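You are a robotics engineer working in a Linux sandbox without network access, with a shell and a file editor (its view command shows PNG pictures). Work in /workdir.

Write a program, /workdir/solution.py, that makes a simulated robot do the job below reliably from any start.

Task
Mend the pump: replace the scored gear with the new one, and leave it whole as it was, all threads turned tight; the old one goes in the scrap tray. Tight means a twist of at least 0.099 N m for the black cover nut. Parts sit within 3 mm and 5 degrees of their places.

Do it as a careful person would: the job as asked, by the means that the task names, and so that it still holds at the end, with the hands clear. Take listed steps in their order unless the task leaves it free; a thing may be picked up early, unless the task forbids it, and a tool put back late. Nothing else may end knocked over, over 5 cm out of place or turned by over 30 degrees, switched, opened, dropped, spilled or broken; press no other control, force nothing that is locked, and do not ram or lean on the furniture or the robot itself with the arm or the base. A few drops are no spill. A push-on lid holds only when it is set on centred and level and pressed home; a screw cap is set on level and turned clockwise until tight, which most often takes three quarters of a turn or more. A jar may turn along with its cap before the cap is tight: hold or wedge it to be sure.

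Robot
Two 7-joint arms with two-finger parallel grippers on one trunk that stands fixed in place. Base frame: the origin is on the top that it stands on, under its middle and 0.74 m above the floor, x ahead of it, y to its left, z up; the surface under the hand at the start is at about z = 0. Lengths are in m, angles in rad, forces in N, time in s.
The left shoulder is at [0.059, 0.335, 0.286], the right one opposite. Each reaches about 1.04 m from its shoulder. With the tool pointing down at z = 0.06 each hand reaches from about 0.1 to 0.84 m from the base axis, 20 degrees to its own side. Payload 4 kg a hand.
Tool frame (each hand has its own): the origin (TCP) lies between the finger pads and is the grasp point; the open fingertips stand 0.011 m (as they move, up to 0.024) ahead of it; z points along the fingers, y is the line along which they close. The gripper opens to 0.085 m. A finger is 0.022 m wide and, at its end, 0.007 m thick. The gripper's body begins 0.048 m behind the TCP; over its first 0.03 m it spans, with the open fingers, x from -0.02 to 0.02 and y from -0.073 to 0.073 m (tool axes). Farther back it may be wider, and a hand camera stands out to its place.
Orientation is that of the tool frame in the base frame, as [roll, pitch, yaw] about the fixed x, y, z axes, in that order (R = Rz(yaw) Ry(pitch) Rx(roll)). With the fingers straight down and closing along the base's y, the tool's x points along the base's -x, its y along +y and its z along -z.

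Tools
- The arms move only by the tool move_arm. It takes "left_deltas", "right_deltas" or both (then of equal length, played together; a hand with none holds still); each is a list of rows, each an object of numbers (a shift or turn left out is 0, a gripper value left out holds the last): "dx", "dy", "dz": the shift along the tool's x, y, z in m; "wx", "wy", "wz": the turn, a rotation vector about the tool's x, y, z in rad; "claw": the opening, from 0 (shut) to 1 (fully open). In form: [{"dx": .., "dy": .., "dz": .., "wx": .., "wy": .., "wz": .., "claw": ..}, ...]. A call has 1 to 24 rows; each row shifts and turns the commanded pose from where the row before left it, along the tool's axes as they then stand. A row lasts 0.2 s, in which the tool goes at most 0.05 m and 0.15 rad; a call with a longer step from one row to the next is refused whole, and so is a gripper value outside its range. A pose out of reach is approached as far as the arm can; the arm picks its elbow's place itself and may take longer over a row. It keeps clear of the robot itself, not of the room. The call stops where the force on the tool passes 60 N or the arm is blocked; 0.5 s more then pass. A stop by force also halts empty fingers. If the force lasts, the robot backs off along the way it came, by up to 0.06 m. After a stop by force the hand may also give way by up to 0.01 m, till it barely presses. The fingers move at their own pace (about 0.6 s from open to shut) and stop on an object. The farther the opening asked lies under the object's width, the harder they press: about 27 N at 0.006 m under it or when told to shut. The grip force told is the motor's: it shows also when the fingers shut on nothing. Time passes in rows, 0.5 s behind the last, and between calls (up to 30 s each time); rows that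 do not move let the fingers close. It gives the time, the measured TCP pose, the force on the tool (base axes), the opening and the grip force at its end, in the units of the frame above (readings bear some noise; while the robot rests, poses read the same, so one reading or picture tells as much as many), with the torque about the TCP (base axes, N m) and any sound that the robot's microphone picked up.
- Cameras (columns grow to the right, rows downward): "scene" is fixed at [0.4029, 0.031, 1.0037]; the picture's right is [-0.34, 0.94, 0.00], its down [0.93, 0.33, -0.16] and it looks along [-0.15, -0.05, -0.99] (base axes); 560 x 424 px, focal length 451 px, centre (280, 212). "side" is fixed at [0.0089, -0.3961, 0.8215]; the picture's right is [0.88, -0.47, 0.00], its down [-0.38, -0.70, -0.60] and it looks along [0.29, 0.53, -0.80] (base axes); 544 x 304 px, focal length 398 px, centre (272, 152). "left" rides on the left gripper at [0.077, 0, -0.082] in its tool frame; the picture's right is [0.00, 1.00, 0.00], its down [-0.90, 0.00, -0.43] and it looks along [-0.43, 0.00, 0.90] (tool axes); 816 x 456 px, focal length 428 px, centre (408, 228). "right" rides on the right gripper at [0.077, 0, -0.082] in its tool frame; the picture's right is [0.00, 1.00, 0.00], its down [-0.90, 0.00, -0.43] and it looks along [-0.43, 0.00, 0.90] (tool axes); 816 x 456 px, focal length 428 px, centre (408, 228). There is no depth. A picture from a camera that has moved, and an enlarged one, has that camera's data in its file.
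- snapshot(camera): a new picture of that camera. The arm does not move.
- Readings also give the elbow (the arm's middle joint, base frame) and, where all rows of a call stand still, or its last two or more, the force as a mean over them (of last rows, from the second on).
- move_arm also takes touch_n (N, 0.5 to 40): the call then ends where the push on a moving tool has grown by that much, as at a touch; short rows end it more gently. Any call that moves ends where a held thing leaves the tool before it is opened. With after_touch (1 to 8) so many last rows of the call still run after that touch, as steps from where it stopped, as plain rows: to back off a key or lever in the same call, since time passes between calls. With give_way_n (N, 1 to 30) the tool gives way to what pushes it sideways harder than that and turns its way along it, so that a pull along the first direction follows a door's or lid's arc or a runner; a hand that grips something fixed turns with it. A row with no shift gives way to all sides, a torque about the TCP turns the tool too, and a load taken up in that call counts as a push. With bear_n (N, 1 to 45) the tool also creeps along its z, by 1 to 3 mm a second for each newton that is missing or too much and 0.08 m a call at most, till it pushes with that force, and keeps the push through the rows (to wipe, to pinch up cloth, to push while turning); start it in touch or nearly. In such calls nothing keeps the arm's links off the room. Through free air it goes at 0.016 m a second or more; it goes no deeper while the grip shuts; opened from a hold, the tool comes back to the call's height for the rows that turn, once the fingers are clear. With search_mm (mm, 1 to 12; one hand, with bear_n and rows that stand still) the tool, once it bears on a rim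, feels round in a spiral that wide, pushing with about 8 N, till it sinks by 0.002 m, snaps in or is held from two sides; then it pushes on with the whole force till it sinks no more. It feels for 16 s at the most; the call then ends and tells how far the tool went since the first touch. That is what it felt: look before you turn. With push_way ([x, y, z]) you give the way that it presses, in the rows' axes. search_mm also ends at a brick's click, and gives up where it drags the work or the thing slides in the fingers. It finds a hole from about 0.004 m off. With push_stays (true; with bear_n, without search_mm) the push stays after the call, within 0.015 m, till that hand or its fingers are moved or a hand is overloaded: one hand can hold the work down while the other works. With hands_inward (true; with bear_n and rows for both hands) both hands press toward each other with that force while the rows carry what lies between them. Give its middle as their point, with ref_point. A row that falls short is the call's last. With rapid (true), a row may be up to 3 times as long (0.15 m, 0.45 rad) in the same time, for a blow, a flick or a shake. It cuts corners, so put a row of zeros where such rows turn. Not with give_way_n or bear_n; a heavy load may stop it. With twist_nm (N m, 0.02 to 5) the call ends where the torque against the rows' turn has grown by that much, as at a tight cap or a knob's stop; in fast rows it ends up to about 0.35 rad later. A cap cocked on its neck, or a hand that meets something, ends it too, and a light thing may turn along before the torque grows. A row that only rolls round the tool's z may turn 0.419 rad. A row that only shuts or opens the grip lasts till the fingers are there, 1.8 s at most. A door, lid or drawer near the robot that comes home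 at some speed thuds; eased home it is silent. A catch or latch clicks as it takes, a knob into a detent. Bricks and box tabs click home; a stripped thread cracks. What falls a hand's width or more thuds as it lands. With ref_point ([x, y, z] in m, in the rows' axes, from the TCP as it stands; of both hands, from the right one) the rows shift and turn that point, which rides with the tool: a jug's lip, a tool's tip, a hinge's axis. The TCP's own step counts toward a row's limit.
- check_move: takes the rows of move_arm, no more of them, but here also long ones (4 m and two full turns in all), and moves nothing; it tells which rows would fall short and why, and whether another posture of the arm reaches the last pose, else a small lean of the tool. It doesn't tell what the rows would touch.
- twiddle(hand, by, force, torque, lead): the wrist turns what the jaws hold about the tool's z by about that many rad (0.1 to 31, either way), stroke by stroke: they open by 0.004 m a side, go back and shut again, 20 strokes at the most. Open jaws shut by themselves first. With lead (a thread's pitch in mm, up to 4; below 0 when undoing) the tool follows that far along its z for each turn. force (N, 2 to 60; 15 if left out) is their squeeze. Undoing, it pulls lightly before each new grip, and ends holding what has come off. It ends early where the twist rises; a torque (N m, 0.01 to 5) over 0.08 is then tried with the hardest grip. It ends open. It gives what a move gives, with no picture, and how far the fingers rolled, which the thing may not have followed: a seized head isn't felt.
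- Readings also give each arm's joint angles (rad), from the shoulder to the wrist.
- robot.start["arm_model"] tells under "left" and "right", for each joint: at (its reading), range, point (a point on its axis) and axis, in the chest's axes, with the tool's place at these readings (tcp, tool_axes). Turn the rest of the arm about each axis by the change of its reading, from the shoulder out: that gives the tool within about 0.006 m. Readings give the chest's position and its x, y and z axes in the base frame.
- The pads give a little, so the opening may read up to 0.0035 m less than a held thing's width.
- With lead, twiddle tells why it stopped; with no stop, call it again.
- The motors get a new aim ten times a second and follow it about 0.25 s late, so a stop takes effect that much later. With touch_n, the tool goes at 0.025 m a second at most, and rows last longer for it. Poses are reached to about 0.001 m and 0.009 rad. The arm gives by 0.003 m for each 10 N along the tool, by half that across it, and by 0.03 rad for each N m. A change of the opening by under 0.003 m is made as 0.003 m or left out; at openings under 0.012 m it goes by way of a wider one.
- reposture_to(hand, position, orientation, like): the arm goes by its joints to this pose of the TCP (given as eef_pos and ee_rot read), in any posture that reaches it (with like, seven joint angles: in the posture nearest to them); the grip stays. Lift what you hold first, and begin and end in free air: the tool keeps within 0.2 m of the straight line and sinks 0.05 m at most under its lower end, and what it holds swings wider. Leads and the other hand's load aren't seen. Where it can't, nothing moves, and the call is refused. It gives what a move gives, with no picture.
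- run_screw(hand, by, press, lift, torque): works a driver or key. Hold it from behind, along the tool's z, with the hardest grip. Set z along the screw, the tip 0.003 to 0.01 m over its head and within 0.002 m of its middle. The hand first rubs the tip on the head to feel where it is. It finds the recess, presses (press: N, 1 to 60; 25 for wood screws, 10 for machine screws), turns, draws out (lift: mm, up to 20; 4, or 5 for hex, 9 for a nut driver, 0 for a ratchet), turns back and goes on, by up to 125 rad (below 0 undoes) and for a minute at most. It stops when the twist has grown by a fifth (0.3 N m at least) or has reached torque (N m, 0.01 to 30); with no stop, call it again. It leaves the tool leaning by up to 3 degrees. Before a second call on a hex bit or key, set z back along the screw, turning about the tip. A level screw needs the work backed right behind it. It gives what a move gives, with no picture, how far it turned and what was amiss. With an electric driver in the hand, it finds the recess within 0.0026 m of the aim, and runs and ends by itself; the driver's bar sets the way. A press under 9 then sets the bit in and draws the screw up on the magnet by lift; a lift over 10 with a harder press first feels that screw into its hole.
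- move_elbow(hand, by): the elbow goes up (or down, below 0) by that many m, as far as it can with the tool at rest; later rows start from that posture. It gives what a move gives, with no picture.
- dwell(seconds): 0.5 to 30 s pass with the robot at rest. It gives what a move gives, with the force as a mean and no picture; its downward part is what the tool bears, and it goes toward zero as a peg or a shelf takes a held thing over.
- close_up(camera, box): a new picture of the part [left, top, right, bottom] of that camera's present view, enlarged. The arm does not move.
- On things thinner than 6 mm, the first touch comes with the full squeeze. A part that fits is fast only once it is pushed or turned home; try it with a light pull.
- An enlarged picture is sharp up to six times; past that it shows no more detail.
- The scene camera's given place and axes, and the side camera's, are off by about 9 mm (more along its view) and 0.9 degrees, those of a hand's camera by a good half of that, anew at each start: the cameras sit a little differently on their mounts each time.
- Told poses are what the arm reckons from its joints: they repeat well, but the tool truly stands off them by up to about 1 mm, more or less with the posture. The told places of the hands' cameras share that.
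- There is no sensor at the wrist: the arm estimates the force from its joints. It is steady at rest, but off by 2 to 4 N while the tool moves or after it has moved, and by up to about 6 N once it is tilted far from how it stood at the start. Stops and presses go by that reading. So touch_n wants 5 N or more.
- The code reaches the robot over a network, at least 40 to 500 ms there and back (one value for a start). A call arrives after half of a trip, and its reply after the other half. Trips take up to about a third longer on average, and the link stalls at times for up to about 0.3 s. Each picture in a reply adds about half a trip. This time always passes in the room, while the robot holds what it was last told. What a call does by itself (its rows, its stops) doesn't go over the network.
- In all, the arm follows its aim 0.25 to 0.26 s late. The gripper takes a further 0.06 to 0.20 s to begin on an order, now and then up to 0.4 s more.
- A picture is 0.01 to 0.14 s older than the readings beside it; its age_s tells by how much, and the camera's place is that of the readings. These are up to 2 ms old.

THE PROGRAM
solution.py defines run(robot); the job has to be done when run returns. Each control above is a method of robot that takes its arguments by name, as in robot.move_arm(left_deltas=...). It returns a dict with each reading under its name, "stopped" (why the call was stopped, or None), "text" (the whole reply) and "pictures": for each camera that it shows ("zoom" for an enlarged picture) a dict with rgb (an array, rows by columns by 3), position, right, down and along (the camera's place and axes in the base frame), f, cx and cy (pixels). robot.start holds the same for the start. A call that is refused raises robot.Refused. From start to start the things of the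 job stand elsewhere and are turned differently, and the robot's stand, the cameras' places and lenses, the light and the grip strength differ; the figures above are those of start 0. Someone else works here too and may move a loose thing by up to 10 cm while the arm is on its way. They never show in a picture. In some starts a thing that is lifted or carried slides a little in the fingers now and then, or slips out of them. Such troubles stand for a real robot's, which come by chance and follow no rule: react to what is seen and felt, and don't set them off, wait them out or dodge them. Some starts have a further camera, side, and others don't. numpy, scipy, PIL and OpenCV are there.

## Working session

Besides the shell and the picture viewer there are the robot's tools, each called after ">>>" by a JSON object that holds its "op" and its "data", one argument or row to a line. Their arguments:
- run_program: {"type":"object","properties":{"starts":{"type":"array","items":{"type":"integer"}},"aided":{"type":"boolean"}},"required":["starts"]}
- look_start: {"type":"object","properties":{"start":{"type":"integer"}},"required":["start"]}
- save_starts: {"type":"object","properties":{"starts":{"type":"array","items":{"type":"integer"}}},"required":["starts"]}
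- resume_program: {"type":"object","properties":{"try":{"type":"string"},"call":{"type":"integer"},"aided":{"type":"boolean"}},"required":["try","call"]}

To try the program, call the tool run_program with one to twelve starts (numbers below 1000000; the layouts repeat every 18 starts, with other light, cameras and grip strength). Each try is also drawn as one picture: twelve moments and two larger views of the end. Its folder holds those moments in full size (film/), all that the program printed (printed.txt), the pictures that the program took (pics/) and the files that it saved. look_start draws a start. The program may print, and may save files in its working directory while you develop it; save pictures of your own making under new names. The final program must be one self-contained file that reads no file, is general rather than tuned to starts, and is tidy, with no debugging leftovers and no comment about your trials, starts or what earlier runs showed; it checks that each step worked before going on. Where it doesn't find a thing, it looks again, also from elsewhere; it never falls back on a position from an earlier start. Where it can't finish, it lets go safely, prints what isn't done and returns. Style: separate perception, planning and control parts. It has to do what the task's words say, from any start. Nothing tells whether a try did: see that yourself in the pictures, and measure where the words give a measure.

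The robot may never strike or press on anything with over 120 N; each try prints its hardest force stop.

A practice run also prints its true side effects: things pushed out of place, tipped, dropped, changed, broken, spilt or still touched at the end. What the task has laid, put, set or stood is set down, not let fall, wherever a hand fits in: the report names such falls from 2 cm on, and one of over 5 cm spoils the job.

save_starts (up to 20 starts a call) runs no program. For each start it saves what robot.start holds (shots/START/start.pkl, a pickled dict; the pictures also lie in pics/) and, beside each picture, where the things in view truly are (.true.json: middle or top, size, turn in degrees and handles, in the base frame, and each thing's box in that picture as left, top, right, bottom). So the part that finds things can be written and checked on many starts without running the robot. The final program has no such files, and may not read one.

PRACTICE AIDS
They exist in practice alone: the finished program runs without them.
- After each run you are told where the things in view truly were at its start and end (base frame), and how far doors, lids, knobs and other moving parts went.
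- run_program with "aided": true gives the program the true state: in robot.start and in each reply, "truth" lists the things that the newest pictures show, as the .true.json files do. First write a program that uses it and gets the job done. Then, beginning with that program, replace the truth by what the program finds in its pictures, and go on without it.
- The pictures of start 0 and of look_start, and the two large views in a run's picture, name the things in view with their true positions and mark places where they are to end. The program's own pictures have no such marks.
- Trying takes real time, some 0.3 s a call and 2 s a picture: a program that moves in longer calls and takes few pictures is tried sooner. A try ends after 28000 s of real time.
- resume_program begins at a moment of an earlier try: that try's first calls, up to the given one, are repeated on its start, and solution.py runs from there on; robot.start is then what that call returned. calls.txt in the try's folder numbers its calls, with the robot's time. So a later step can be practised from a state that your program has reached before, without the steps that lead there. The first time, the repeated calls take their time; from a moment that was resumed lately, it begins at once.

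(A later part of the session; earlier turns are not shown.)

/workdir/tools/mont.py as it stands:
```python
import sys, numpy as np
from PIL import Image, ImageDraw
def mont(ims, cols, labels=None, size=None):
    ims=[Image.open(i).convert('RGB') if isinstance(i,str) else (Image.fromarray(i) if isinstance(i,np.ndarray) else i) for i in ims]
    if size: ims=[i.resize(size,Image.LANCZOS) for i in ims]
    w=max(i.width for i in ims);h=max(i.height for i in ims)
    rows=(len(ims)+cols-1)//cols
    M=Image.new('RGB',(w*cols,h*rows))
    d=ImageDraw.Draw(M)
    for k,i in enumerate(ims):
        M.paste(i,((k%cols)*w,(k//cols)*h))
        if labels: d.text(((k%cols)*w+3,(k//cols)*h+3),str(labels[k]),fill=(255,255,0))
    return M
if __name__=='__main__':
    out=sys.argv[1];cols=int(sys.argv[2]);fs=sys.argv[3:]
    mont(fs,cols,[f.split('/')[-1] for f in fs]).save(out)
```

>>> {"op": "run_program", "data": {
  "starts": [0,3,5],
  "aided": true
}}

```text
start 0: the program ran to its end; ended at 65 s after 35 calls; force stops 0; side effects: none; picture: runs/004_start0/film.png
truly, at the start (base frame, m): drive gear middle [0.294, 0.031, 0.075], turned -72.0 degrees; new gear middle [0.22, 0.214, 0.037], turned 87.0 degrees; gear cover middle [0.294, 0.056, 0.082], turned -90.0 degrees; black cover nut middle [0.294, 0.103, 0.082], turned -90.0 degrees; black cover nut middle [0.256, 0.009, 0.082], turned -90.0 degrees; black cover nut middle [0.332, 0.009, 0.082], turned -90.0 degrees; scrap tray top [0.339, -0.168, 0.004], turned -79.0 degrees; gear pump leaflet middle [0.599, 0.107, 0.133], turned -90.0 degrees; gear board middle [0.296, 0.245, 0.007], turned -90.0 degrees; gear pump body middle [0.294, 0.052, 0.051], turned -90.0 degrees; scrap tray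 middle [0.339, -0.168, 0.015], turned -79.0 degrees; oil pump board middle [0.294, 0.052, 0.011], turned -90.0 degrees; blue work t-shirt middle [0.264, -0.423, 0.039], its own corners (two of the hem, then the upper outer ends) [[0.145, -0.367, 0.002], [0.22, -0.399, 0.002], [0.245, -0.489, 0.001], [0.197, -0.295, 0.001]], the middle of its top edge [0.384, -0.445, 0.002], 14% lying open; folded work t-shirt middle [0.516, 0.504, 0.029], turned -89.0 degrees; folded work t-shirt middle [0.508, 0.503, 0.009], turned -91.0 degrees
truly, at the end (base frame, m): drive gear middle [0.294, 0.031, 0.075], turned -72.0 degrees; new gear middle [0.22, 0.214, 0.037], turned 87.0 degrees; gear cover middle [0.294, 0.056, 0.082], turned -90.0 degrees; black cover nut middle [0.294, 0.103, 0.085], turned 90.0 degrees; black cover nut middle [0.256, 0.009, 0.082], turned -90.0 degrees; black cover nut middle [0.332, 0.009, 0.082], turned -90.0 degrees; scrap tray top [0.339, -0.168, 0.004], turned -79.0 degrees; gear pump body middle [0.294, 0.052, 0.051], turned -90.0 degrees; oil pump board middle [0.294, 0.052, 0.011], turned -90.0 degrees; gear board middle [0.296, 0.245, 0.007], turned -90.0 degrees; scrap tray middle [0.339, -0.168, 0.015], turned -79.0 degrees; gear pump leaflet middle [0.599, 0.107, 0.133], turned -90.0 degrees; blue work t-shirt middle [0.264, -0.423, 0.039], its own corners (two of the hem, then the upper outer ends) [[0.145, -0.367, 0.002], [0.22, -0.399, 0.002], [0.245, -0.489, 0.001], [0.197, -0.295, 0.001]], the middle of its top edge [0.384, -0.445, 0.002], 14% lying open
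 0.009, 0.082], 'size': [0.013, 0.015, 0.011], 'yaw': -90.0, 'tilt': 0, 'foot_top_z': [0.076, 0.087]}]
grip 0.0 -> 0.0133 27.3
shut t 40.6 p [0.294  0.1035 0.1068] rot [-3.136, 0.003, -3.136] w 0.0133 ff 27.3 F [-0.2  1.   2. ] T [-0.13, -0.21, 0.17] q [-0.099, 0.888, -1.403, 2.164, 1.044, 1.089, 1.262] 
turned t 45.0 p [0.2939 0.1034 0.1075] rot [-3.14, 0.004, 2.105] w 0.0128 ff 26.7 F [-1.8  2.9 -4.3] T [-0.12, -0.4, 0.14] q [1.707, 0.901, 1.559, 2.217, -1.014, 1.18, -1.712] 
grip 0.02 -> 0.0203 0.1
open t 47.4 p [0.2938 0.1033 0.1075] rot [-3.14, 0.003, 2.107] w 0.0203 ff 0.1 F [-3.5 -0.8 -0.8] T [0.11, -0.48, 0.03] q [1.707, 0.897, 1.557, 2.217, -1.014, 1.178, -1.716] 
back t 51.8 p [0.2951 0.103  0.1083] rot [-3.131, 0.005, 3.138] w 0.0203 ff 0.1 F [ 0.  -2.2  2.2] T [0.26, -0.03, 0.05] q [-0.113, 0.956, -1.478, 2.162, 1.087, 1.168, 1.222] 
[{'name': 'black cover nut', 'centre': [0.294, 0.103, 0.084], 'size': [0.013, 0.015, 0.011], 'yaw': 151.0, 'tilt': 0, 'foot_top_z': [0.078, 0.089]}, {'name': 'black cover nut', 'centre': [0.256, 0.009, 0.082], 'size': [0.013, 0.015, 0.011], 'yaw': -90.0, 'tilt': 0, 'foot_top_z': [0.076, 0.087]}, {'name': 'black cover nut', 'centre': [0.332, 0.009, 0.082], 'size': [0.013, 0.015, 0.011], 'yaw': -90.0, 'tilt': 0, 'foot_top_z': [0.076, 0.087]}]
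grip 0.0 -> 0.0128 26.4
shut t 53.8 p [0.2947 0.1034 0.1081] rot [-3.136, 0.005, -3.14] w 0.0128 ff 26.4 F [-0.3 -1.6  1.5] T [0.25, -0.13, 0.01] q [-0.11, 0.953, -1.475, 2.162, 1.084, 1.169, 1.216] 
turned t 58.2 p [0.2941 0.103  0.1088] rot [-3.138, 0.002, 2.101] w 0.0128 ff 26.5 F [-1.8  1.  -2.3] T [0.16, -0.24, -0.01] q [1.693, 0.801, 1.461, 2.213, -0.955, 1.073, -1.787] 
grip 0.02 -> 0.0203 0.0
open t 59.3 p [0.2945 0.1035 0.1095] rot [-3.138, 0.002, 2.1] w 0.0203 ff 0.0 F [-1.7  0.6  1.5] T [-0.01, -0.32, 0.1] q [1.691, 0.801, 1.461, 2.213, -0.953, 1.073, -1.785] 
back t 63.7 p [0.2948 0.1032 0.1096] rot [-3.133, 0.003, 3.138] w 0.0203 ff 0.0 F [-1.7  0.  -0.1] T [-0.07, -0.31, 0.17] q [-0.115, 0.939, -1.464, 2.161, 1.072, 1.15, 1.239] 
[{'name': 'black cover nut', 'centre': [0.294, 0.103, 0.085], 'size': [0.013, 0.015, 0.011], 'yaw': 90.0, 'tilt': 0, 'foot_top_z': [0.079, 0.09]}, {'name': 'black cover nut', 'centre': [0.256, 0.009, 0.082], 'size': [0.013, 0.015, 0.011], 'yaw': -90.0, 'tilt': 0, 'foot_top_z': [0.076, 0.087]}, {'name': 'black cover nut', 'centre': [0.332, 0.009, 0.082], 'size': [0.013, 0.015, 0.011], 'yaw': -90.0, 'tilt': 0, 'foot_top_z': [0.076, 0.087]}]

start 3: the program ran to its end; ended at 67 s after 35 calls; force stops 0; side effects: none; picture: runs/004_start3/film.png
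truly, at the start (base frame, m): drive gear middle [0.294, -0.039, 0.075], turned -72.0 degrees; new gear middle [0.25, 0.219, 0.037], turned 163.0 degrees; gear cover middle [0.294, -0.015, 0.082], turned -90.0 degrees; black cover nut middle [0.294, 0.033, 0.082], turned -90.0 degrees; black cover nut middle [0.256, -0.061, 0.082], turned -90.0 degrees; black cover nut middle [0.332, -0.061, 0.082], turned -90.0 degrees; scrap tray top [0.325, -0.243, 0.004], turned -89.0 degrees; gear pump leaflet middle [0.599, 0.037, 0.133], turned -90.0 degrees; gear pump body middle [0.294, -0.018, 0.051], turned -90.0 degrees; scrap tray middle [0.325, -0.243, 0.015], turned -89.0 degrees; gear board middle [0.296, 0.175, 0.007], turned -90.0 degrees; oil pump board middle [0.294, -0.018, 0.011], turned -90.0 degrees; blue work t-shirt middle [0.265, -0.494, 0.039], its own corners (two of the hem, then the upper outer ends) [[0.145, -0.437, 0.002], [0.22, -0.47, 0.002], [0.245, -0.56, 0.001], [0.197, -0.366, 0.001]], the middle of its top edge [0.384, -0.515, 0.002], 14% lying open
truly, at the end (base frame, m): drive gear middle [0.294, -0.04, 0.075], turned -72.0 degrees; new gear middle [0.25, 0.219, 0.037], turned 163.0 degrees; gear cover middle [0.294, -0.015, 0.082], turned -90.0 degrees; black cover nut middle [0.294, 0.032, 0.085], turned 90.0 degrees; black cover nut middle [0.256, -0.062, 0.082], turned -90.0 degrees; black cover nut middle [0.332, -0.061, 0.082], turned -90.0 degrees; scrap tray top [0.325, -0.243, 0.004], turned -89.0 degrees; gear pump body middle [0.294, -0.019, 0.051], turned -90.0 degrees; oil pump board middle [0.294, -0.018, 0.011], turned -90.0 degrees; gear board middle [0.296, 0.175, 0.007], turned -90.0 degrees; scrap tray middle [0.325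, -0.243, 0.015], turned -89.0 degrees; gear pump leaflet middle [0.599, 0.037, 0.133], turned -90.0 degrees; blue work t-shirt middle [0.265, -0.494, 0.039], its own corners (two of the hem, then the upper outer ends) [[0.145, -0.437, 0.002], [0.22, -0.47, 0.002], [0.245, -0.56, 0.001], [0.197, -0.366, 0.001]], the middle of its top edge [0.384, -0.515, 0.002], 14% lying open
7]}, {'name': 'black cover nut', 'centre': [0.332, -0.061, 0.082], 'size': [0.013, 0.015, 0.011], 'yaw': -90.0, 'tilt': 0, 'foot_top_z': [0.076, 0.087]}]
grip 0.0 -> 0.0128 44.4
shut t 42.8 p [0.2942 0.033  0.1066] rot [3.138, 0.006, 3.138] w 0.0128 ff 44.4 F [ 0.5 -0.3  0. ] T [0.17, 0.07, -0.3] q [0.108, 0.96, -1.372, 1.998, 1.059, 1.18, 1.206] 
turned t 47.3 p [0.2943 0.0331 0.1085] rot [3.137, 0.0, 2.1] w 0.0128 ff 45.2 F [0.7 2.9 2. ] T [-0.26, 0.35, -0.36] q [1.763, 0.885, 1.419, 2.051, -0.981, 1.159, -1.99] 
grip 0.02 -> 0.02 0.1
open t 49.0 p [0.2942 0.0331 0.1075] rot [3.135, -0.002, 2.096] w 0.02 ff 0.1 F [1.1 1.5 0.3] T [-0.09, 0.28, -0.23] q [1.763, 0.885, 1.415, 2.053, -0.983, 1.154, -1.988] 
back t 53.7 p [0.2941 0.0322 0.108 ] rot [3.14, 0.002, 3.136] w 0.02 ff 0.1 F [1.5 0.9 1.5] T [0.02, 0.31, -0.2] q [0.108, 0.941, -1.353, 1.993, 1.038, 1.161, 1.23] 
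[{'name': 'black cover nut', 'centre': [0.294, 0.033, 0.084], 'size': [0.013, 0.015, 0.011], 'yaw': 150.0, 'tilt': 0, 'foot_top_z': [0.078, 0.089]}, {'name': 'black cover nut', 'centre': [0.256, -0.062, 0.082], 'size': [0.013, 0.015, 0.011], 'yaw': -90.0, 'tilt': 0, 'foot_top_z': [0.076, 0.087]}, {'name': 'black cover nut', 'centre': [0.332, -0.061, 0.082], 'size': [0.013, 0.015, 0.011], 'yaw': -90.0, 'tilt': 0, 'foot_top_z': [0.076, 0.087]}]
grip 0.0 -> 0.0128 45.0
shut t 55.8 p [0.2941 0.033  0.1083] rot [3.14, 0.002, 3.138] w 0.0128 ff 45.0 F [1.6 0.6 1.5] T [0.08, 0.27, -0.21] q [0.108, 0.941, -1.353, 1.993, 1.038, 1.159, 1.229] 
turned t 60.3 p [0.2942 0.033  0.1099] rot [3.136, 0.002, 2.092] w 0.0128 ff 44.6 F [0.2 2.6 2.4] T [0.21, 0.07, -0.16] q [1.773, 0.92, 1.466, 2.053, -1.007, 1.203, -1.955] 
grip 0.02 -> 0.02 0.0
open t 61.4 p [0.2942 0.0331 0.1088] rot [3.136, 0.002, 2.096] w 0.02 ff 0.0 F [0.9 0.2 0.2] T [0.25, 0.21, -0.13] q [1.773, 0.92, 1.463, 2.054, -1.011, 1.199, -1.957] 
back t 65.9 p [0.2939 0.0324 0.1091] rot [-3.14, 0.0, 3.136] w 0.02 ff 0.1 F [ 0.2 -0.2  1.3] T [0.23, 0.1, -0.02] q [0.105, 0.942, -1.36, 1.995, 1.04, 1.162, 1.229] 
[{'name': 'black cover nut', 'centre': [0.294, 0.032, 0.085], 'size': [0.013, 0.015, 0.011], 'yaw': 90.0, 'tilt': 0, 'foot_top_z': [0.079, 0.09]}, {'name': 'black cover nut', 'centre': [0.256, -0.062, 0.082], 'size': [0.013, 0.015, 0.011], 'yaw': -90.0, 'tilt': 0, 'foot_top_z': [0.076, 0.087]}, {'name': 'black cover nut', 'centre': [0.332, -0.061, 0.082], 'size': [0.013, 0.015, 0.011], 'yaw': -90.0, 'tilt': 0, 'foot_top_z': [0.076, 0.087]}]

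start 5: the program ran to its end; ended at 63 s after 35 calls; force stops 0; side effects: none; picture: runs/004_start5/film.png
truly, at the start (base frame, m): drive gear middle [0.223, -0.11, 0.075], turned -72.0 degrees; new gear middle [0.147, 0.151, 0.037], turned 88.0 degrees; gear cover middle [0.223, -0.085, 0.082], turned -90.0 degrees; black cover nut middle [0.223, -0.038, 0.082], turned -90.0 degrees; black cover nut middle [0.185, -0.132, 0.082], turned -90.0 degrees; black cover nut middle [0.261, -0.132, 0.082], turned -90.0 degrees; scrap tray top [0.265, -0.312, 0.004], turned -118.0 degrees; gear pump leaflet middle [0.528, -0.034, 0.133], turned -90.0 degrees; blue work t-shirt middle [0.194, -0.564, 0.039], its own corners (two of the hem, then the upper outer ends) [[0.075, -0.508, 0.002], [0.15, -0.541, 0.002], [0.175, -0.63, 0.001], [0.126, -0.436, 0.001]], the middle of its top edge [0.313, -0.586, 0.002], 14% lying open; scrap tray middle [0.265, -0.312, 0.015], turned -118.0 degrees; gear pump body middle [0.223, -0.089, 0.051], turned -90.0 degrees; oil pump board middle [0.223, -0.089, 0.011], turned -90.0 degrees; crane pump handle middle [0.751, -0.281, 0.374], turned to -0.0 degrees (shut 0.0, open 40.0); gear board middle [0.226, 0.104, 0.007], turned -90.0 degrees
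truly, at the end (base frame, m): drive gear middle [0.223, -0.11, 0.075], turned -72.0 degrees; new gear middle [0.147, 0.151, 0.037], turned 88.0 degrees; gear cover middle [0.223, -0.085, 0.082], turned -90.0 degrees; black cover nut middle [0.223, -0.038, 0.085], turned 90.0 degrees; black cover nut middle [0.185, -0.132, 0.082], turned -90.0 degrees; black cover nut middle [0.261, -0.132, 0.082], turned -90.0 degrees; scrap tray top [0.265, -0.312, 0.004], turned -118.0 degrees; gear pump body middle [0.223, -0.089, 0.051], turned -90.0 degrees; oil pump board middle [0.223, -0.089, 0.011], turned -90.0 degrees; gear board middle [0.226, 0.104, 0.007], turned -90.0 degrees; scrap tray middle [0.265, -0.312, 0.015], turned -118.0 degrees; gear pump leaflet middle [0.528, -0.034, 0.133], turned -90.0 degrees; blue work t-shirt middle [0.194, -0.564, 0.039], its own corners (two of the hem, then the upper outer ends) [[0.075, -0.508, 0.002], [0.15, -0.541, 0.002], [0.175, -0.63, 0.001], [0.126, -0.436, 0.001]], the middle of its top edge [0.313, -0.586, 0.002], 14% lying open; crane pump handle middle [0.751, -0.281, 0.374], turned to -0.0 degrees (shut 0.0, open 40.0)
truly, parts that move: crane pump handle turns from 0 (shut) to 40 (open) degrees: -0 at the start, -0 to -0 on the way, -0 at the end
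, 'size': [0.013, 0.015, 0.011], 'yaw': -90.0, 'tilt': 0, 'foot_top_z': [0.076, 0.087]}]
grip 0.0 -> 0.0129 28.0
shut t 40.5 p [ 0.2234 -0.0379  0.1068] rot [3.14, 0.002, 2.096] w 0.0129 ff 28.0 F [0.7 1.7 0.2] T [-0.14, -0.26, 0.11] q [0.403, 0.922, -1.276, 1.922, 1.004, 1.131, 2.093] 
turned t 45.1 p [ 0.2234 -0.038   0.1081] rot [3.142, 0.002, 1.051] w 0.0129 ff 28.2 F [ 0.7  0.3 -0.5] T [0.07, -0.08, 0.09] q [1.922, 0.789, 1.227, 1.974, -0.881, 1.051, -1.332] 
grip 0.02 -> 0.0204 0.1
open t 46.1 p [ 0.2231 -0.0381  0.108 ] rot [3.142, 0.004, 1.052] w 0.0204 ff 0.1 F [-0.4  0.4 -0.5] T [-0.03, -0.13, 0.1] q [1.922, 0.789, 1.225, 1.974, -0.881, 1.051, -1.333] 
back t 50.5 p [ 0.2233 -0.0381  0.1083] rot [-3.142, 0.003, 2.093] w 0.0204 ff 0.1 F [-1.6 -1.   0.7] T [0.13, -0.21, 0.09] q [0.384, 0.983, -1.356, 1.918, 1.059, 1.206, 2.047] 
[{'name': 'black cover nut', 'centre': [0.223, -0.038, 0.084], 'size': [0.013, 0.015, 0.011], 'yaw': 150.0, 'tilt': 0, 'foot_top_z': [0.078, 0.089]}, {'name': 'black cover nut', 'centre': [0.185, -0.132, 0.082], 'size': [0.013, 0.015, 0.011], 'yaw': -90.0, 'tilt': 0, 'foot_top_z': [0.076, 0.087]}, {'name': 'black cover nut', 'centre': [0.261, -0.132, 0.082], 'size': [0.013, 0.015, 0.011], 'yaw': -90.0, 'tilt': 0, 'foot_top_z': [0.076, 0.087]}]
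grip 0.0 -> 0.0129 28.2
shut t 52.4 p [ 0.2234 -0.0378  0.108 ] rot [3.14, 0.002, 2.098] w 0.0129 ff 28.2 F [-0.3  0.3  1.7] T [0.02, -0.23, 0.11] q [0.386, 0.983, -1.354, 1.918, 1.056, 1.206, 2.044] 
turned t 57.0 p [ 0.2231 -0.0381  0.1093] rot [3.138, 0.005, 1.053] w 0.0129 ff 27.9 F [ 0.8 -0.1  0.1] T [0.12, 0.12, 0.03] q [1.923, 0.78, 1.223, 1.977, -0.878, 1.044, -1.337] 
grip 0.02 -> 0.0204 0.0
open t 58.5 p [ 0.2231 -0.0381  0.1093] rot [3.138, 0.005, 1.051] w 0.0204 ff 0.0 F [ 0.4 -1.  -0.7] T [0.15, 0.09, 0.02] q [1.922, 0.778, 1.22, 1.977, -0.876, 1.042, -1.335] 
back t 63.0 p [ 0.2237 -0.0383  0.1095] rot [-3.14, 0.002, 2.094] w 0.0204 ff 0.1 F [-1.3 -0.2  0.9] T [-0.02, -0.16, 0.09] q [0.38, 0.986, -1.363, 1.915, 1.056, 1.215, 2.049] 
[{'name': 'black cover nut', 'centre': [0.223, -0.038, 0.085], 'size': [0.013, 0.015, 0.011], 'yaw': 90.0, 'tilt': 0, 'foot_top_z': [0.079, 0.09]}, {'name': 'black cover nut', 'centre': [0.185, -0.132, 0.082], 'size': [0.013, 0.015, 0.011], 'yaw': -90.0, 'tilt': 0, 'foot_top_z': [0.076, 0.087]}, {'name': 'black cover nut', 'centre': [0.261, -0.132, 0.082], 'size': [0.013, 0.015, 0.011], 'yaw': -90.0, 'tilt': 0, 'foot_top_z': [0.076, 0.087]}]
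```

```bash
ls /workdir/runs
```

```text
002_start0
003_start0
004_start0
004_start3
004_start5
```

```bash
cd /workdir; for s in 0 3; do grep -E "^(probe|left joints allow)" runs/004_start$s/printed.txt | cut -c1-200; done; grep "^left go" runs/004_start3/printed.txt | cut -c1-170; cat runs/004_start3/calls.txt | head -16 | tr '\n' ';'
```

```text
probe t 6.4 p [0.2944 0.1033 0.1006] rot [-3.136, 0.007, 3.135] w 0.02 ff 0.1 F [-2.1 -1.1  1.8] T [0.2, -0.34, 0.24] q [0.309, 0.459, -0.599, 2.185, 0.454, 0.609, 1.913] stopped in row 10 (left hand)
probe t 11.4 p [0.2948 0.1032 0.1004] rot [3.14, 0.002, -2.646] w 0.02 ff 0.0 F [-1.3 -0.7  0.5] T [0.08, -0.27, 0.18] q [0.4, 0.436, -0.475, 2.178, 0.353, 0.6, 1.513] stopped in row 10 (left hand): t
probe t 16.4 p [0.2943 0.1032 0.1004] rot [3.138, -0.002, -2.098] w 0.02 ff 0.1 F [-3.2  2.1  2. ] T [-0.36, -0.54, 0.26] q [0.494, 0.415, -0.346, 2.18, 0.246, 0.585, 1.077] stopped in row 10 (left ha
probe t 21.4 p [0.2933 0.1024 0.1005] rot [-3.14, 0.004, -1.574] w 0.0203 ff 0.4 F [-0.9 -0.5  2.5] T [0.1, -0.27, 0.09] q [0.606, 0.398, -0.215, 2.187, 0.159, 0.572, 0.639] stopped in row 10 (left ha
left joints allow a turn about the tool's z of: [3.665, -5.236]
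probe t 6.9 p [0.2943 0.0323 0.1003] rot [3.138, 0.007, -3.14] w 0.02 ff 0.0 F [0.1 0.5 1.6] T [0.22, 0.12, -0.19] q [0.681, 0.494, -0.305, 2.021, 0.246, 0.661, 1.99] stopped in row 11 (left hand): th
probe t 12.1 p [0.2945 0.0322 0.1003] rot [3.141, 0.004, -2.644] w 0.0203 ff 0.2 F [1.1 0.3 1.6] T [0.19, 0.23, -0.08] q [0.757, 0.482, -0.197, 2.023, 0.155, 0.651, 1.587] stopped in row 10 (left hand
probe t 17.4 p [0.2945 0.0333 0.1004] rot [3.141, 0.002, -2.094] w 0.02 ff 0.0 F [1.  0.3 1.3] T [0.2, 0.21, -0.16] q [0.845, 0.471, -0.075, 2.028, 0.058, 0.644, 1.138] stopped in row 10 (left hand): 
probe t 22.5 p [0.2939 0.0336 0.1003] rot [-3.14, -0.002, -1.569] w 0.0203 ff 0.1 F [1.8 0.9 2.2] T [0.13, 0.38, -0.03] q [0.935, 0.464, 0.045, 2.037, -0.033, 0.639, 0.702] stopped in row 10 (left han
left joints allow a turn about the tool's z of: [3.491, -4.887]
left go [0.294 0.033 0.152] -> [0.2934 0.0327 0.1519] rot err [0.002 0.002 0.004] w 0.0203 f [1.6 0.9 1.3] t 2.2
left go [0.294 0.033 0.117] -> [0.2934 0.0331 0.1169] rot err [-0.004 -0.005 -0.009] w 0.02 f [0.8 1.  0.8] t 3.2
left go [0.294 0.033 0.115] -> [0.2947 0.0333 0.1158] rot err [-0.002 -0.004  0.004] w 0.02 f [1.3 0.5 0.6] t 4.1
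left go [0.294 0.033 0.092] -> [0.2943 0.0323 0.1003] rot err [0.004 0.007 0.002] w 0.02 f [0.1 0.5 1.6] t 6.9
left go [0.294 0.033 0.115] -> [0.2936 0.0342 0.1153] rot err [-0.002 -0.004  0.002] w 0.0203 f [ 0.9  1.  -1.2] t 7.8
left go [0.294 0.033 0.115] -> [0.2944 0.0327 0.1146] rot err [ 0.001  0.004 -0.002] w 0.0203 f [1.  0.6 0.3] t 9.4
left go [0.294 0.033 0.092] -> [0.2945 0.0322 0.1003] rot err [ 0.001  0.004 -0.002] w 0.0203 f [1.1 0.3 1.6] t 12.1
left go [0.294 0.033 0.115] -> [0.2935 0.0332 0.115 ] rot err [-0.001 -0.009 -0.002] w 0.02 f [ 0.1  0.2 -0.7] t 13.0
left go [0.294 0.033 0.115] -> [0.294  0.0331 0.1145] rot err [-0.001  0.002  0.01 ] w 0.0203 f [1.7 0.1 0.9] t 14.5
left go [0.294 0.033 0.092] -> [0.2945 0.0333 0.1004] rot err [ 0.001  0.002 -0.002] w 0.02 f [1.  0.3 1.3] t 17.4
left go [0.294 0.033 0.115] -> [0.2939 0.0325 0.1147] rot err [ 0.001  0.    -0.002] w 0.0203 f [ 1.5  0.4 -1.4] t 18.3
left go [0.294 0.033 0.115] -> [0.2939 0.033  0.1153] rot err [-0.005 -0.002  0.005] w 0.02 f [ 1.4  0.5 -0.3] t 19.8
left go [0.294 0.033 0.092] -> [0.2939 0.0336 0.1003] rot err [-0.002 -0.002  0.003] w 0.0203 f [1.8 0.9 2.2] t 22.5
left go [0.294 0.033 0.115] -> [0.2942 0.0327 0.1155] rot err [ 0.006  0.    -0.006] w 0.0203 f [ 0.9  1.3 -0.9] t 23.4
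left go [0.294 0.033 0.115] -> [0.2944 0.033  0.1144] rot err [-0.001  0.005 -0.   ] w 0.02 f [0.8 2.  0.3] t 26.5
left go [0.294 0.033 0.115] -> [0.2938 0.0326 0.1159] rot err [-0.001 -0.004  0.004] w 0.02 f [ 0.8  1.5 -0.4] t 27.5
left go [0.294 0.033 0.107] -> [0.2939 0.033  0.1067] rot err [ 0.001  0.003 -0.006] w 0.0203 f [1.6 1.2 1.5] t 28.4
1 2.2 s move_arm;2 3.2 s move_arm;3 4.1 s move_arm;4 6.9 s move_arm;5 7.8 s move_arm;6 9.4 s move_arm;7 12.1 s move_arm;8 13.0 s move_arm;9 14.5 s move_arm;10 17.4 s move_arm;11 18.3 s move_arm;12 19.8 s move_arm;13 22.5 s move_arm;14 23.4 s move_arm;15 26.5 s move_arm;16 27.5 s move_arm;
```

```bash
cd /workdir
cat > tools/lib1.py <<'E'
import numpy as np, pickle, math
from scipy.spatial.transform import Rotation as Rot
from PIL import Image
LOG=open('log.txt','a',buffering=1)
def log(*a): print(*a,file=LOG)
def down(yaw=0.0, tilt=0.0):
    R0=np.array([[-1,0,0],[0,1,0],[0,0,-1.]])
    return Rot.from_euler('z',yaw).as_matrix()@R0@Rot.from_euler('y',tilt).as_matrix()
class Arm:
    def __init__(s,robot,hand):
        s.r=robot;s.h=hand;s.upd(robot.start);s.cp=s.p.copy();s.cR=s.R.copy();s.n=0
    def upd(s,rep):
        s.rep=rep
        s.p=np.array(rep[s.h+'_eef_pos']);s.R=Rot.from_euler('xyz',rep[s.h+'_ee_rot']).as_matrix()
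        s.w=rep[s.h+'_width'];s.f=np.array(rep[s.h+'_wrist_force']);s.q=np.array(rep[s.h+'_joint angles'])
        return rep
    def rows(s,p,R,claw=None,step=0.04,turn=0.14,n=None):
        dp=np.asarray(p)-s.cp; rv=Rot.from_matrix(s.cR.T@R).as_rotvec()
        n=n or max(1,math.ceil(np.linalg.norm(dp)/step),math.ceil(np.linalg.norm(rv)/turn))
        out=[];Rc=s.cR
        for i in range(n):
            d=Rc.T@dp/n;w=rv/n
            row=dict(dx=d[0],dy=d[1],dz=d[2],wx=w[0],wy=w[1],wz=w[2])
            row={k:float(v) for k,v in row.items()}
            if claw is not None: row['claw']=claw/0.085
            out.append(row);Rc=Rc@Rot.from_rotvec(w).as_matrix()
        return out
    def play(s,rows,**k):
        for i in range(0,len(rows),24):
            part=rows[i:i+24]
            rep=s.upd(s.r.move_arm(**{s.h+'_deltas':part},**k))
            path=[(s.cp,s.cR)]
            for r in part:
                p,R=path[-1]
                d=np.array([r.get(a,0) for a in('dx','dy','dz')]);w=np.array([r.get(a,0) for a in('wx','wy','wz')])
                for u in np.arange(1,21)/20: path.append((p+R@d*u,R@Rot.from_rotvec(w*u).as_matrix()))
            if rep['stopped']:
                log('STOP',rep['stopped'])
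                s.cp,s.cR=min(path,key=lambda a:np.linalg.norm(a[0]-s.p)+0.05*np.linalg.norm(a[1]-s.R));break
            s.cp,s.cR=path[-1]
            if 'bear_n' in k: s.cp=s.cp+s.cR[:,2]*((s.p-s.cp)@s.cR[:,2])
        return rep
    def st(s,tag=''):
        r=s.rep;h=s.h
        log(h[0],tag,'t',r['time'],'p',s.p,'err mm',np.round((s.p-s.cp)*1e3,1),'mrad',np.round(Rot.from_matrix(s.cR.T@s.R).as_rotvec()*1e3).astype(int),'w',s.w,'ff',r[h+'_finger_force'],'F',s.f,'Tz',r[h+'_wrist_torque'][2],'q',np.round(s.q,2))
    def go(s,p,R=None,claw=None,step=0.04,turn=0.14,tag='go',**k):
        R=s.cR if R is None else R
        rep=s.play(s.rows(p,R,claw,step,turn),**k);s.st(tag)
        return rep
    def grip(s,width):
        rep=s.play([{'claw':float(np.clip(width/0.085,0,1))}]);s.st('grip');return rep
    def roll(s,a,dz=0,per=0.41,**k):
        n=math.ceil(abs(a)/per)
        if dz: k['rapid']=True
        rep=s.play([{'wz':a/n,'dz':dz/n}]*n,**k);s.st('roll %.2f'%a);return rep
    def look(s,name,P=None,half=60):
        pic=s.r.snapshot(camera=s.h)['pictures'][s.h];s.save(pic,name)
        if P is not None:
            u,v=proj(pic,P);H,W=pic['rgb'].shape[:2]
            u=np.clip(u,half*1.79,W-half*1.79);v=np.clip(v,half,H-half)
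            box=[int(u-half*1.79),int(v-half),int(u+half*1.79),int(v+half)]
            s.save(s.r.close_up(camera=s.h,box=box)['pictures']['zoom'],name+'z')
    def save(s,pic,name):
        d=dict(pic);d.update(p=s.p,R=s.R,w=s.w,q=s.q,hand=s.h);pickle.dump(d,open(name+'.pkl','wb'))
        Image.fromarray(np.asarray(pic['rgb']).astype('uint8')).save(name+'.png')
def proj(pic,P):
    d=np.asarray(P)-pic['position'];z=d@pic['along']
    return np.stack([pic['cx']+pic['f']*(d@pic['right'])/z,pic['cy']+pic['f']*(d@pic['down'])/z],-1)
def things(rep,name):
    T=rep['truth']
    if isinstance(T,dict): T=T.get('things',T)
    return [t for t in T if t['name']==name and 'centre' in t]
def truth(A,*names):
    rep=A.r.snapshot(camera='scene')
    T=rep['truth']
    for t in T:
        if any(n in t['name'] for n in names) and 'centre' in t: log('   truth',t['name'],t['centre'],t.get('yaw'),t.get('tilt'),t.get('foot_top_z'),t.get('size'))
E
cat tools/lib1.py > solution.py; cat >> solution.py <<'E'
def ring(L,name,P,z,yaws,half,back=0.035):
    y0=0
    for i,yaw in enumerate(yaws):
        R=down(yaw)
        if abs(yaw-y0)>2.5: L.go(L.cp,down((yaw+y0)/2))
        L.go(np.array([P[0],P[1],z])+R[:,0]*back,R);y0=yaw
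        L.look(f'{name}{i}',P,half)
def run(robot):
    L=Arm(robot,'left')
    C=np.array(things(robot.start,'gear pump body')[0]['centre']);C[2]=0
    L.go(C+[0,0,0.25],down(0))
    ring(L,'whole',C+[0,0,0.08],0.16,[0,1.2,2.4,3.6],130,0.02)
    L.go(C+[0,0,0.16],down(1.8));L.go(C+[0,0,0.16],down(0))
    L.go(C+[-0.09,0,0.15],down(0,-0.5));L.look('whole_t',C+[0,0,0.08],130)
    L.go(C+[0,0,0.16],down(0))
    for k,o in enumerate([[0,0.051],[0.038,-0.043],[-0.038,-0.043]]):
        N=C+[o[0],o[1],0]
        L.go(N+[0,0,0.14],down(0),claw=0.020)
        L.go(N+[0,0,0.103],step=0.01)
        if k==0:
            for i in range(4): L.play([{}]*2);L.st('settle')
        for i in range(10):
            L.grip(0.0)
            L.roll(-5*math.pi/3,-0.00104)
            if i>=5:
                z=L.cp[2]
                rep=L.go(L.cp+[0,0,0.006],step=0.001,touch_n=6,tag='pull')
                truth(L,'nut')
                if not rep['stopped'] and L.p[2]>z+0.005: break
                L.go([L.cp[0],L.cp[1],z])
            L.grip(0.020)
            L.roll(5*math.pi/3)
        L.go(L.cp+[0,0,0.03],step=0.01)
        L.roll(5*math.pi/3)
        L.look(f'held{k}',L.p-[0,0,0.02],50)
        S=C+[0.14,0.06-0.06*k,0]
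        L.go([S[0],S[1],L.cp[2]])
        L.go(S+[0,0,0.04])
        L.go(S+[0,0,0.02],touch_n=5,step=0.002,tag='set')
        L.grip(0.025)
        L.go(L.cp+[0,0,0.03]);L.look(f'parked{k}',S,50)
        L.go(S+[0,0,0.14])
    ring(L,'nonuts',C+[0,0,0.08],0.16,[0,1.6],130,0.02)
    L.go(C+[0,0,0.15],down(1.57),claw=0.05)
    truth(L,'nut','gear')
E
```

```text
(no output)
```

>>> {"op": "run_program", "data": {
  "starts": [3],
  "aided": true
}}

```text
start 3: the program ran to its end; ended at 404 s after 187 calls; force stops 0; side effects: none; picture: runs/005_start3/film.png
truly, at the start (base frame, m): drive gear middle [0.294, -0.039, 0.075], turned -72.0 degrees; new gear middle [0.25, 0.219, 0.037], turned 163.0 degrees; gear cover middle [0.294, -0.015, 0.082], turned -90.0 degrees; black cover nut middle [0.294, 0.033, 0.082], turned -90.0 degrees; black cover nut middle [0.256, -0.061, 0.082], turned -90.0 degrees; black cover nut middle [0.332, -0.061, 0.082], turned -90.0 degrees; scrap tray top [0.325, -0.243, 0.004], turned -89.0 degrees; gear pump leaflet middle [0.599, 0.037, 0.133], turned -90.0 degrees; gear pump body middle [0.294, -0.018, 0.051], turned -90.0 degrees; scrap tray middle [0.325, -0.243, 0.015], turned -89.0 degrees; gear board middle [0.296, 0.175, 0.007], turned -90.0 degrees; oil pump board middle [0.294, -0.018, 0.011], turned -90.0 degrees; blue work t-shirt middle [0.265, -0.494, 0.039], its own corners (two of the hem, then the upper outer ends) [[0.145, -0.437, 0.002], [0.22, -0.47, 0.002], [0.245, -0.56, 0.001], [0.197, -0.366, 0.001]], the middle of its top edge [0.384, -0.515, 0.002], 14% lying open
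truly, at the end (base frame, m): drive gear middle [0.293, -0.04, 0.075], turned -72.0 degrees; new gear middle [0.25, 0.219, 0.037], turned 163.0 degrees; gear cover middle [0.293, -0.015, 0.082], turned -90.0 degrees; black cover nut middle [0.434, 0.041, 0.006], turned -150.0 degrees; black cover nut middle [0.433, -0.079, 0.006], turned -150.0 degrees; black cover nut middle [0.433, -0.019, 0.006], turned -150.0 degrees; scrap tray top [0.325, -0.243, 0.004], turned -89.0 degrees; gear pump body middle [0.293, -0.019, 0.051], turned -90.0 degrees; oil pump board middle [0.294, -0.019, 0.011], turned -90.0 degrees; gear board middle [0.296, 0.175, 0.007], turned -90.0 degrees; scrap tray middle [0.325, -0.243, 0.015], turned -89.0 degrees; gear pump leaflet middle [0.599, 0.037, 0.133], turned -90.0 degrees; blue work t-shirt middle [0.265, -0.494, 0.039], its own corners (two of the hem, then the upper outer ends) [[0.145, -0.437, 0.002], [0.22, -0.47, 0.002], [0.245, -0.56, 0.001], [0.197, -0.366, 0.001]], the middle of its top edge [0.384, -0.515, 0.002], 14% lying open
```

```bash
cd /workdir/runs/005_start3; n=$(grep -n settle log.txt | head -1 | cut -d: -f1); sed -n "$((n-2)),$((n+62))p" log.txt | grep -v -E "truth black cover nut \[0.(25|33)" | sed -e 's/ q \[.*//' -e 's/  */ /g' | cut -c1-135; grep -c pull log.txt;  python3 ../../tools/mont.py ../../view/a.png 2 whole1z.png whole2z.png held0z.png parked0z.png nonuts0z.png nonuts1z.png
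```

```text
l go t 29.5 p [0.2931 0.0328 0.1401] err mm [-0.9 -0.2 0.1] mrad [ 2 -2 -4] w 0.02 ff 0.2 F [ 0.5 -1.9 0.2] Tz -0.04
l go t 31.0 p [0.2935 0.0331 0.1025] err mm [-0.5 0.1 -0.5] mrad [-1 -2 -4] w 0.02 ff 0.0 F [ 0.9 -0.7 1.2] Tz -0.13
l settle t 32.1 p [0.2935 0.0329 0.1029] err mm [-0.5 -0.1 -0.1] mrad [ 2 -2 -4] w 0.02 ff 0.1 F [ 0.9 -0.6 1.2] Tz -0.13
l settle t 33.3 p [0.2935 0.033 0.1029] err mm [-0.5 0. -0.1] mrad [ 2 -2 -4] w 0.02 ff 0.1 F [ 0.7 -0.7 1.2] Tz -0.13
l settle t 34.4 p [0.2935 0.0329 0.1029] err mm [-0.5 -0.1 -0.1] mrad [ 2 -2 -4] w 0.02 ff 0.1 F [ 0.8 -0.7 1.3] Tz -0.13
l settle t 35.6 p [0.2935 0.0329 0.1029] err mm [-0.5 -0.1 -0.1] mrad [ 2 -2 -4] w 0.02 ff 0.0 F [ 0.8 -0.7 1.3] Tz -0.13
l grip t 36.9 p [0.2935 0.0334 0.1029] err mm [-0.5 0.4 -0.1] mrad [-1 -2 -4] w 0.0128 ff 44.8 F [0.6 1.3 1.3] Tz -0.13
l roll -5.24 t 41.8 p [0.2939 0.0338 0.1046] err mm [-0.1 0.8 0.6] mrad [ -2 2 -11] w 0.0128 ff 44.2 F [ 3.5 5.6 -0.2] Tz -0.22
l grip t 43.8 p [0.2938 0.0336 0.1047] err mm [-0.2 0.6 0.7] mrad [ -2 2 -21] w 0.02 ff 0.1 F [ 1.3 0.5 -1.3] Tz -0.12
l roll 5.24 t 48.3 p [0.2939 0.0329 0.1044] err mm [-0.1 -0.1 0.4] mrad [ 4 3 -3] w 0.02 ff 0.0 F [0.7 0.4 0. ] Tz -0.24
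l grip t 49.4 p [0.2938 0.0329 0.1042] err mm [-0.2 -0.1 0.2] mrad [ 2 4 -7] w 0.0128 ff 44.3 F [ 0.9 0.7 -0.1] Tz -0.19
l roll -5.24 t 54.0 p [0.294 0.0334 0.1059] err mm [0. 0.4 0.8] mrad [ -2 0 -15] w 0.0128 ff 44.7 F [0.2 5.8 0.3] Tz -0.29
l grip t 56.0 p [0.2941 0.033 0.106 ] err mm [0.1 0. 0.9] mrad [ -2 0 -23] w 0.02 ff 0.1 F [ 1.2 0.1 -0.1] Tz -0.35
l roll 5.24 t 60.7 p [0.294 0.0325 0.1053] err mm [ 0. -0.5 0.2] mrad [ 4 0 -2] w 0.02 ff 0.0 F [1. 0.5 0.3] Tz -0.28
l grip t 62.0 p [0.2938 0.0325 0.1053] err mm [-0.2 -0.5 0.2] mrad [-1 -2 0] w 0.0131 ff 44.9 F [ 1.3 0.9 -0.3] Tz -0.06
l roll -5.24 t 66.5 p [0.2941 0.0329 0.1073] err mm [ 0.1 -0.1 1.2] mrad [-2 -2 -9] w 0.0128 ff 44.8 F [2.4 3.3 0.6] Tz -0.2
l grip t 68.1 p [0.2934 0.0327 0.1062] err mm [-0.6 -0.3 0.1] mrad [-2 -2 0] w 0.02 ff 0.1 F [1.5 1.9 0.9] Tz -0.29
l roll 5.24 t 72.5 p [0.2941 0.0322 0.1068] err mm [ 0.1 -0.8 0.7] mrad [7 4 0] w 0.02 ff 0.0 F [0.2 0.6 0.5] Tz 0.05
l grip t 73.9 p [0.2937 0.0324 0.1065] err mm [-0.3 -0.6 0.4] mrad [ 5 2 -2] w 0.0128 ff 44.8 F [0.8 0.7 1.2] Tz 0.04
l roll -5.24 t 78.3 p [0.2939 0.0329 0.1086] err mm [-0.1 -0.1 1.4] mrad [ 0 -2 -4] w 0.0128 ff 45.1 F [ 2.4 2.7 -0.2] Tz -0.23
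l grip t 80.0 p [0.294 0.0329 0.1086] err mm [ 0. -0.1 1.4] mrad [ 0 0 -4] w 0.02 ff 0.1 F [ 1.1 0.8 -0.4] Tz -0.27
l roll 5.24 t 84.5 p [0.2939 0.0328 0.1084] err mm [-0.1 -0.2 1.2] mrad [ 6 4 -4] w 0.02 ff 0.1 F [ 0.1 0.3 -0.9] Tz -0.19
l grip t 85.8 p [0.2936 0.0327 0.1083] err mm [-0.4 -0.3 1.1] mrad [ 4 4 -6] w 0.0128 ff 44.8 F [ 1. 0.6 -0.1] Tz -0.12
l roll -5.24 t 90.4 p [0.294 0.033 0.11 ] err mm [0. 0. 1.8] mrad [ 1 -2 -9] w 0.0128 ff 44.4 F [0.8 2.2 2.8] Tz -0.15
l grip t 92.1 p [0.294 0.0328 0.109 ] err mm [ 0. -0.2 0.8] mrad [-2 -2 -8] w 0.02 ff 0.1 F [1.7 0.3 0.7] Tz -0.11
l roll 5.24 t 96.7 p [0.2935 0.0329 0.1098] err mm [-0.5 -0.1 1.6] mrad [ 4 5 -4] w 0.02 ff 0.1 F [0.5 0.5 0.1] Tz -0.15
l grip t 98.0 p [0.2934 0.0327 0.1096] err mm [-0.6 -0.3 1.4] mrad [ 2 5 -6] w 0.0128 ff 44.5 F [ 0.3 -0.3 -0.2] Tz -0.18
l roll -5.24 t 102.5 p [0.2937 0.0327 0.1112] err mm [-0.3 -0.3 2. ] mrad [ 2 -2 -6] w 0.0128 ff 44.8 F [0.5 2.3 2.6] Tz -0.3
STOP stopped in row 4 (left hand): the force on the tool changed by as much as was asked; the commanded pose now lies on the row's line
l pull t 104.1 p [0.2937 0.0327 0.1112] err mm [-0.3 -0.3 -0. ] mrad [ 2 -2 -4] w 0.0128 ff 44.4 F [0.8 0.8 0.1] Tz -0.3
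 truth black cover nut [0.293, 0.032, 0.088] -90.0 0 [0.083, 0.094] [0.013, 0.015, 0.011]
l go t 105.3 p [0.2937 0.0327 0.1112] err mm [-0.3 -0.3 2. ] mrad [ 2 -2 -4] w 0.0128 ff 44.6 F [0. 1.2 5.5] Tz -0.31
l grip t 106.8 p [0.2937 0.0327 0.1112] err mm [-0.3 -0.3 2. ] mrad [ 2 -2 -4] w 0.02 ff 0.0 F [1.1 0.3 0.5] Tz -0.32
l roll 5.24 t 111.4 p [0.2937 0.0323 0.1093] err mm [-0.3 -0.7 0.1] mrad [ 6 5 -2] w 0.02 ff 0.0 F [0.6 0.6 0.7] Tz -0.23
l grip t 112.7 p [0.2932 0.0325 0.1099] err mm [-0.8 -0.5 0.7] mrad [ 2 5 -6] w 0.0128 ff 44.1 F [ 0.5 1.1 -0.3] Tz -0.16
l roll -5.24 t 117.2 p [0.2937 0.033 0.1117] err mm [-0.3 0. 1.4] mrad [ 2 -5 -8] w 0.0128 ff 44.8 F [2.2 1.6 1.9] Tz -0.31
STOP stopped in row 5 (left hand): the force on the tool changed by as much as was asked; the commanded pose now lies on the row's line
l pull t 118.9 p [0.2937 0.033 0.1117] err mm [-0.3 0. 0. ] mrad [ 2 -4 -4] w 0.0128 ff 44.8 F [ 2.2 0.2 -1.5] Tz -0.29
 truth black cover nut [0.293, 0.032, 0.089] -150.0 0 [0.084, 0.095] [0.013, 0.015, 0.011]
l go t 120.2 p [0.2937 0.033 0.1117] err mm [-0.3 0. 1.4] mrad [ 2 -3 -2] w 0.0128 ff 44.6 F [1.5 0.2 1.5] Tz -0.29
l grip t 121.3 p [0.2938 0.0333 0.1106] err mm [-0.2 0.3 0.3] mrad [ 2 -4 -4] w 0.02 ff 0.1 F [ 2.3 0.2 -1. ] Tz -0.25
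l roll 5.24 t 126.2 p [0.2936 0.0332 0.11 ] err mm [-0.4 0.2 -0.3] mrad [ 4 4 -2] w 0.02 ff 0.0 F [1.4 0.3 0.2] Tz -0.34
l grip t 127.5 p [0.2934 0.0323 0.11 ] err mm [-0.6 -0.7 -0.3] mrad [ 4 2 -4] w 0.0128 ff 44.8 F [1.9 0. 0.2] Tz -0.2
l roll -5.24 t 132.0 p [0.2938 0.0322 0.1121] err mm [-0.2 -0.8 0.8] mrad [-1 2 -4] w 0.0128 ff 44.6 F [ 0.6 2.1 -0.1] Tz -0.36
l pull t 134.2 p [0.2932 0.0326 0.1184] err mm [-0.8 -0.4 1.1] mrad [ 2 2 -2] w 0.0128 ff 45.5 F [ 1.9 -0.4 -0.3] Tz -0.2
 truth black cover nut [0.293, 0.032, 0.097] 150.0 0 [0.091, 0.102] [0.013, 0.015, 0.011]
l go t 135.8 p [0.2933 0.0331 0.1487] err mm [-0.7 0.1 1.4] mrad [ 2 0 -2] w 0.0128 ff 44.7 F [ 2.5 0.3 -0.9] Tz -0.26
l roll 5.24 t 140.3 p [0.2937 0.0332 0.1487] err mm [-0.3 0.2 1.4] mrad [ 4 0 -5] w 0.0128 ff 44.5 F [ 1.3 -0.1 0.1] Tz -0.12
l go t 143.7 p [0.4335 0.0415 0.1479] err mm [-0.5 -0.5 0.6] mrad [ 2 3 -6] w 0.0128 ff 45.1 F [0.2 0.3 0.5] Tz -0.12
l go t 145.8 p [0.4335 0.0414 0.0407] err mm [-0.5 -0.6 0.7] mrad [ 2 3 -4] w 0.0128 ff 44.4 F [1.2 0.8 1.7] Tz -0.3
STOP stopped in row 11 (left hand): the force on the tool changed by as much as was asked; the commanded pose now lies on the row's lin
l set t 148.8 p [0.4338 0.0416 0.0255] err mm [-0.2 -0.4 0. ] mrad [ 2 3 -4] w 0.0128 ff 44.6 F [0.1 0.1 2.3] Tz -0.2
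l grip t 150.2 p [0.4339 0.0416 0.0255] err mm [-0.1 -0.4 0. ] mrad [ 2 3 -4] w 0.0253 ff 0.0 F [0.3 0. 1.7] Tz -0.21
l go t 151.8 p [0.4336 0.0419 0.0548] err mm [-0.4 -0.1 -0.7] mrad [ 2 3 -6] w 0.0253 ff 0.0 F [1.6 0.2 0. ] Tz -0.21
l go t 154.2 p [0.434 0.042 0.1399] err mm [ 0. 0. -0.1] mrad [ 4 3 -6] w 0.0253 ff 0.1 F [ 1.2 0.2 -1. ] Tz -0.19
l go t 155.9 p [ 0.3319 -0.0614 0.1394] err mm [-0.1 -0.4 -0.6] mrad [ 2 2 -6] w 0.02 ff 0.1 F [ 1.4 0.2 -0.3] Tz -0.03
l go t 158.4 p [ 0.3318 -0.0612 0.1035] err mm [-0.2 -0.2 0.5] mrad [ 4 3 -6] w 0.02 ff 0.1 F [0.8 0.4 1.2] Tz -0.13
l grip t 159.7 p [ 0.3318 -0.0615 0.1035] err mm [-0.2 -0.5 0.5] mrad [ 4 3 -6] w 0.0128 ff 45.1 F [ 0.8 -0.5 1.1] Tz -0.32
l roll -5.24 t 164.4 p [ 0.3325 -0.061 0.1053] err mm [ 0.5 -0. 1.3] mrad [ 4 -2 -2] w 0.0128 ff 45.2 F [0.9 2.2 4.1] Tz -0.16
9
```

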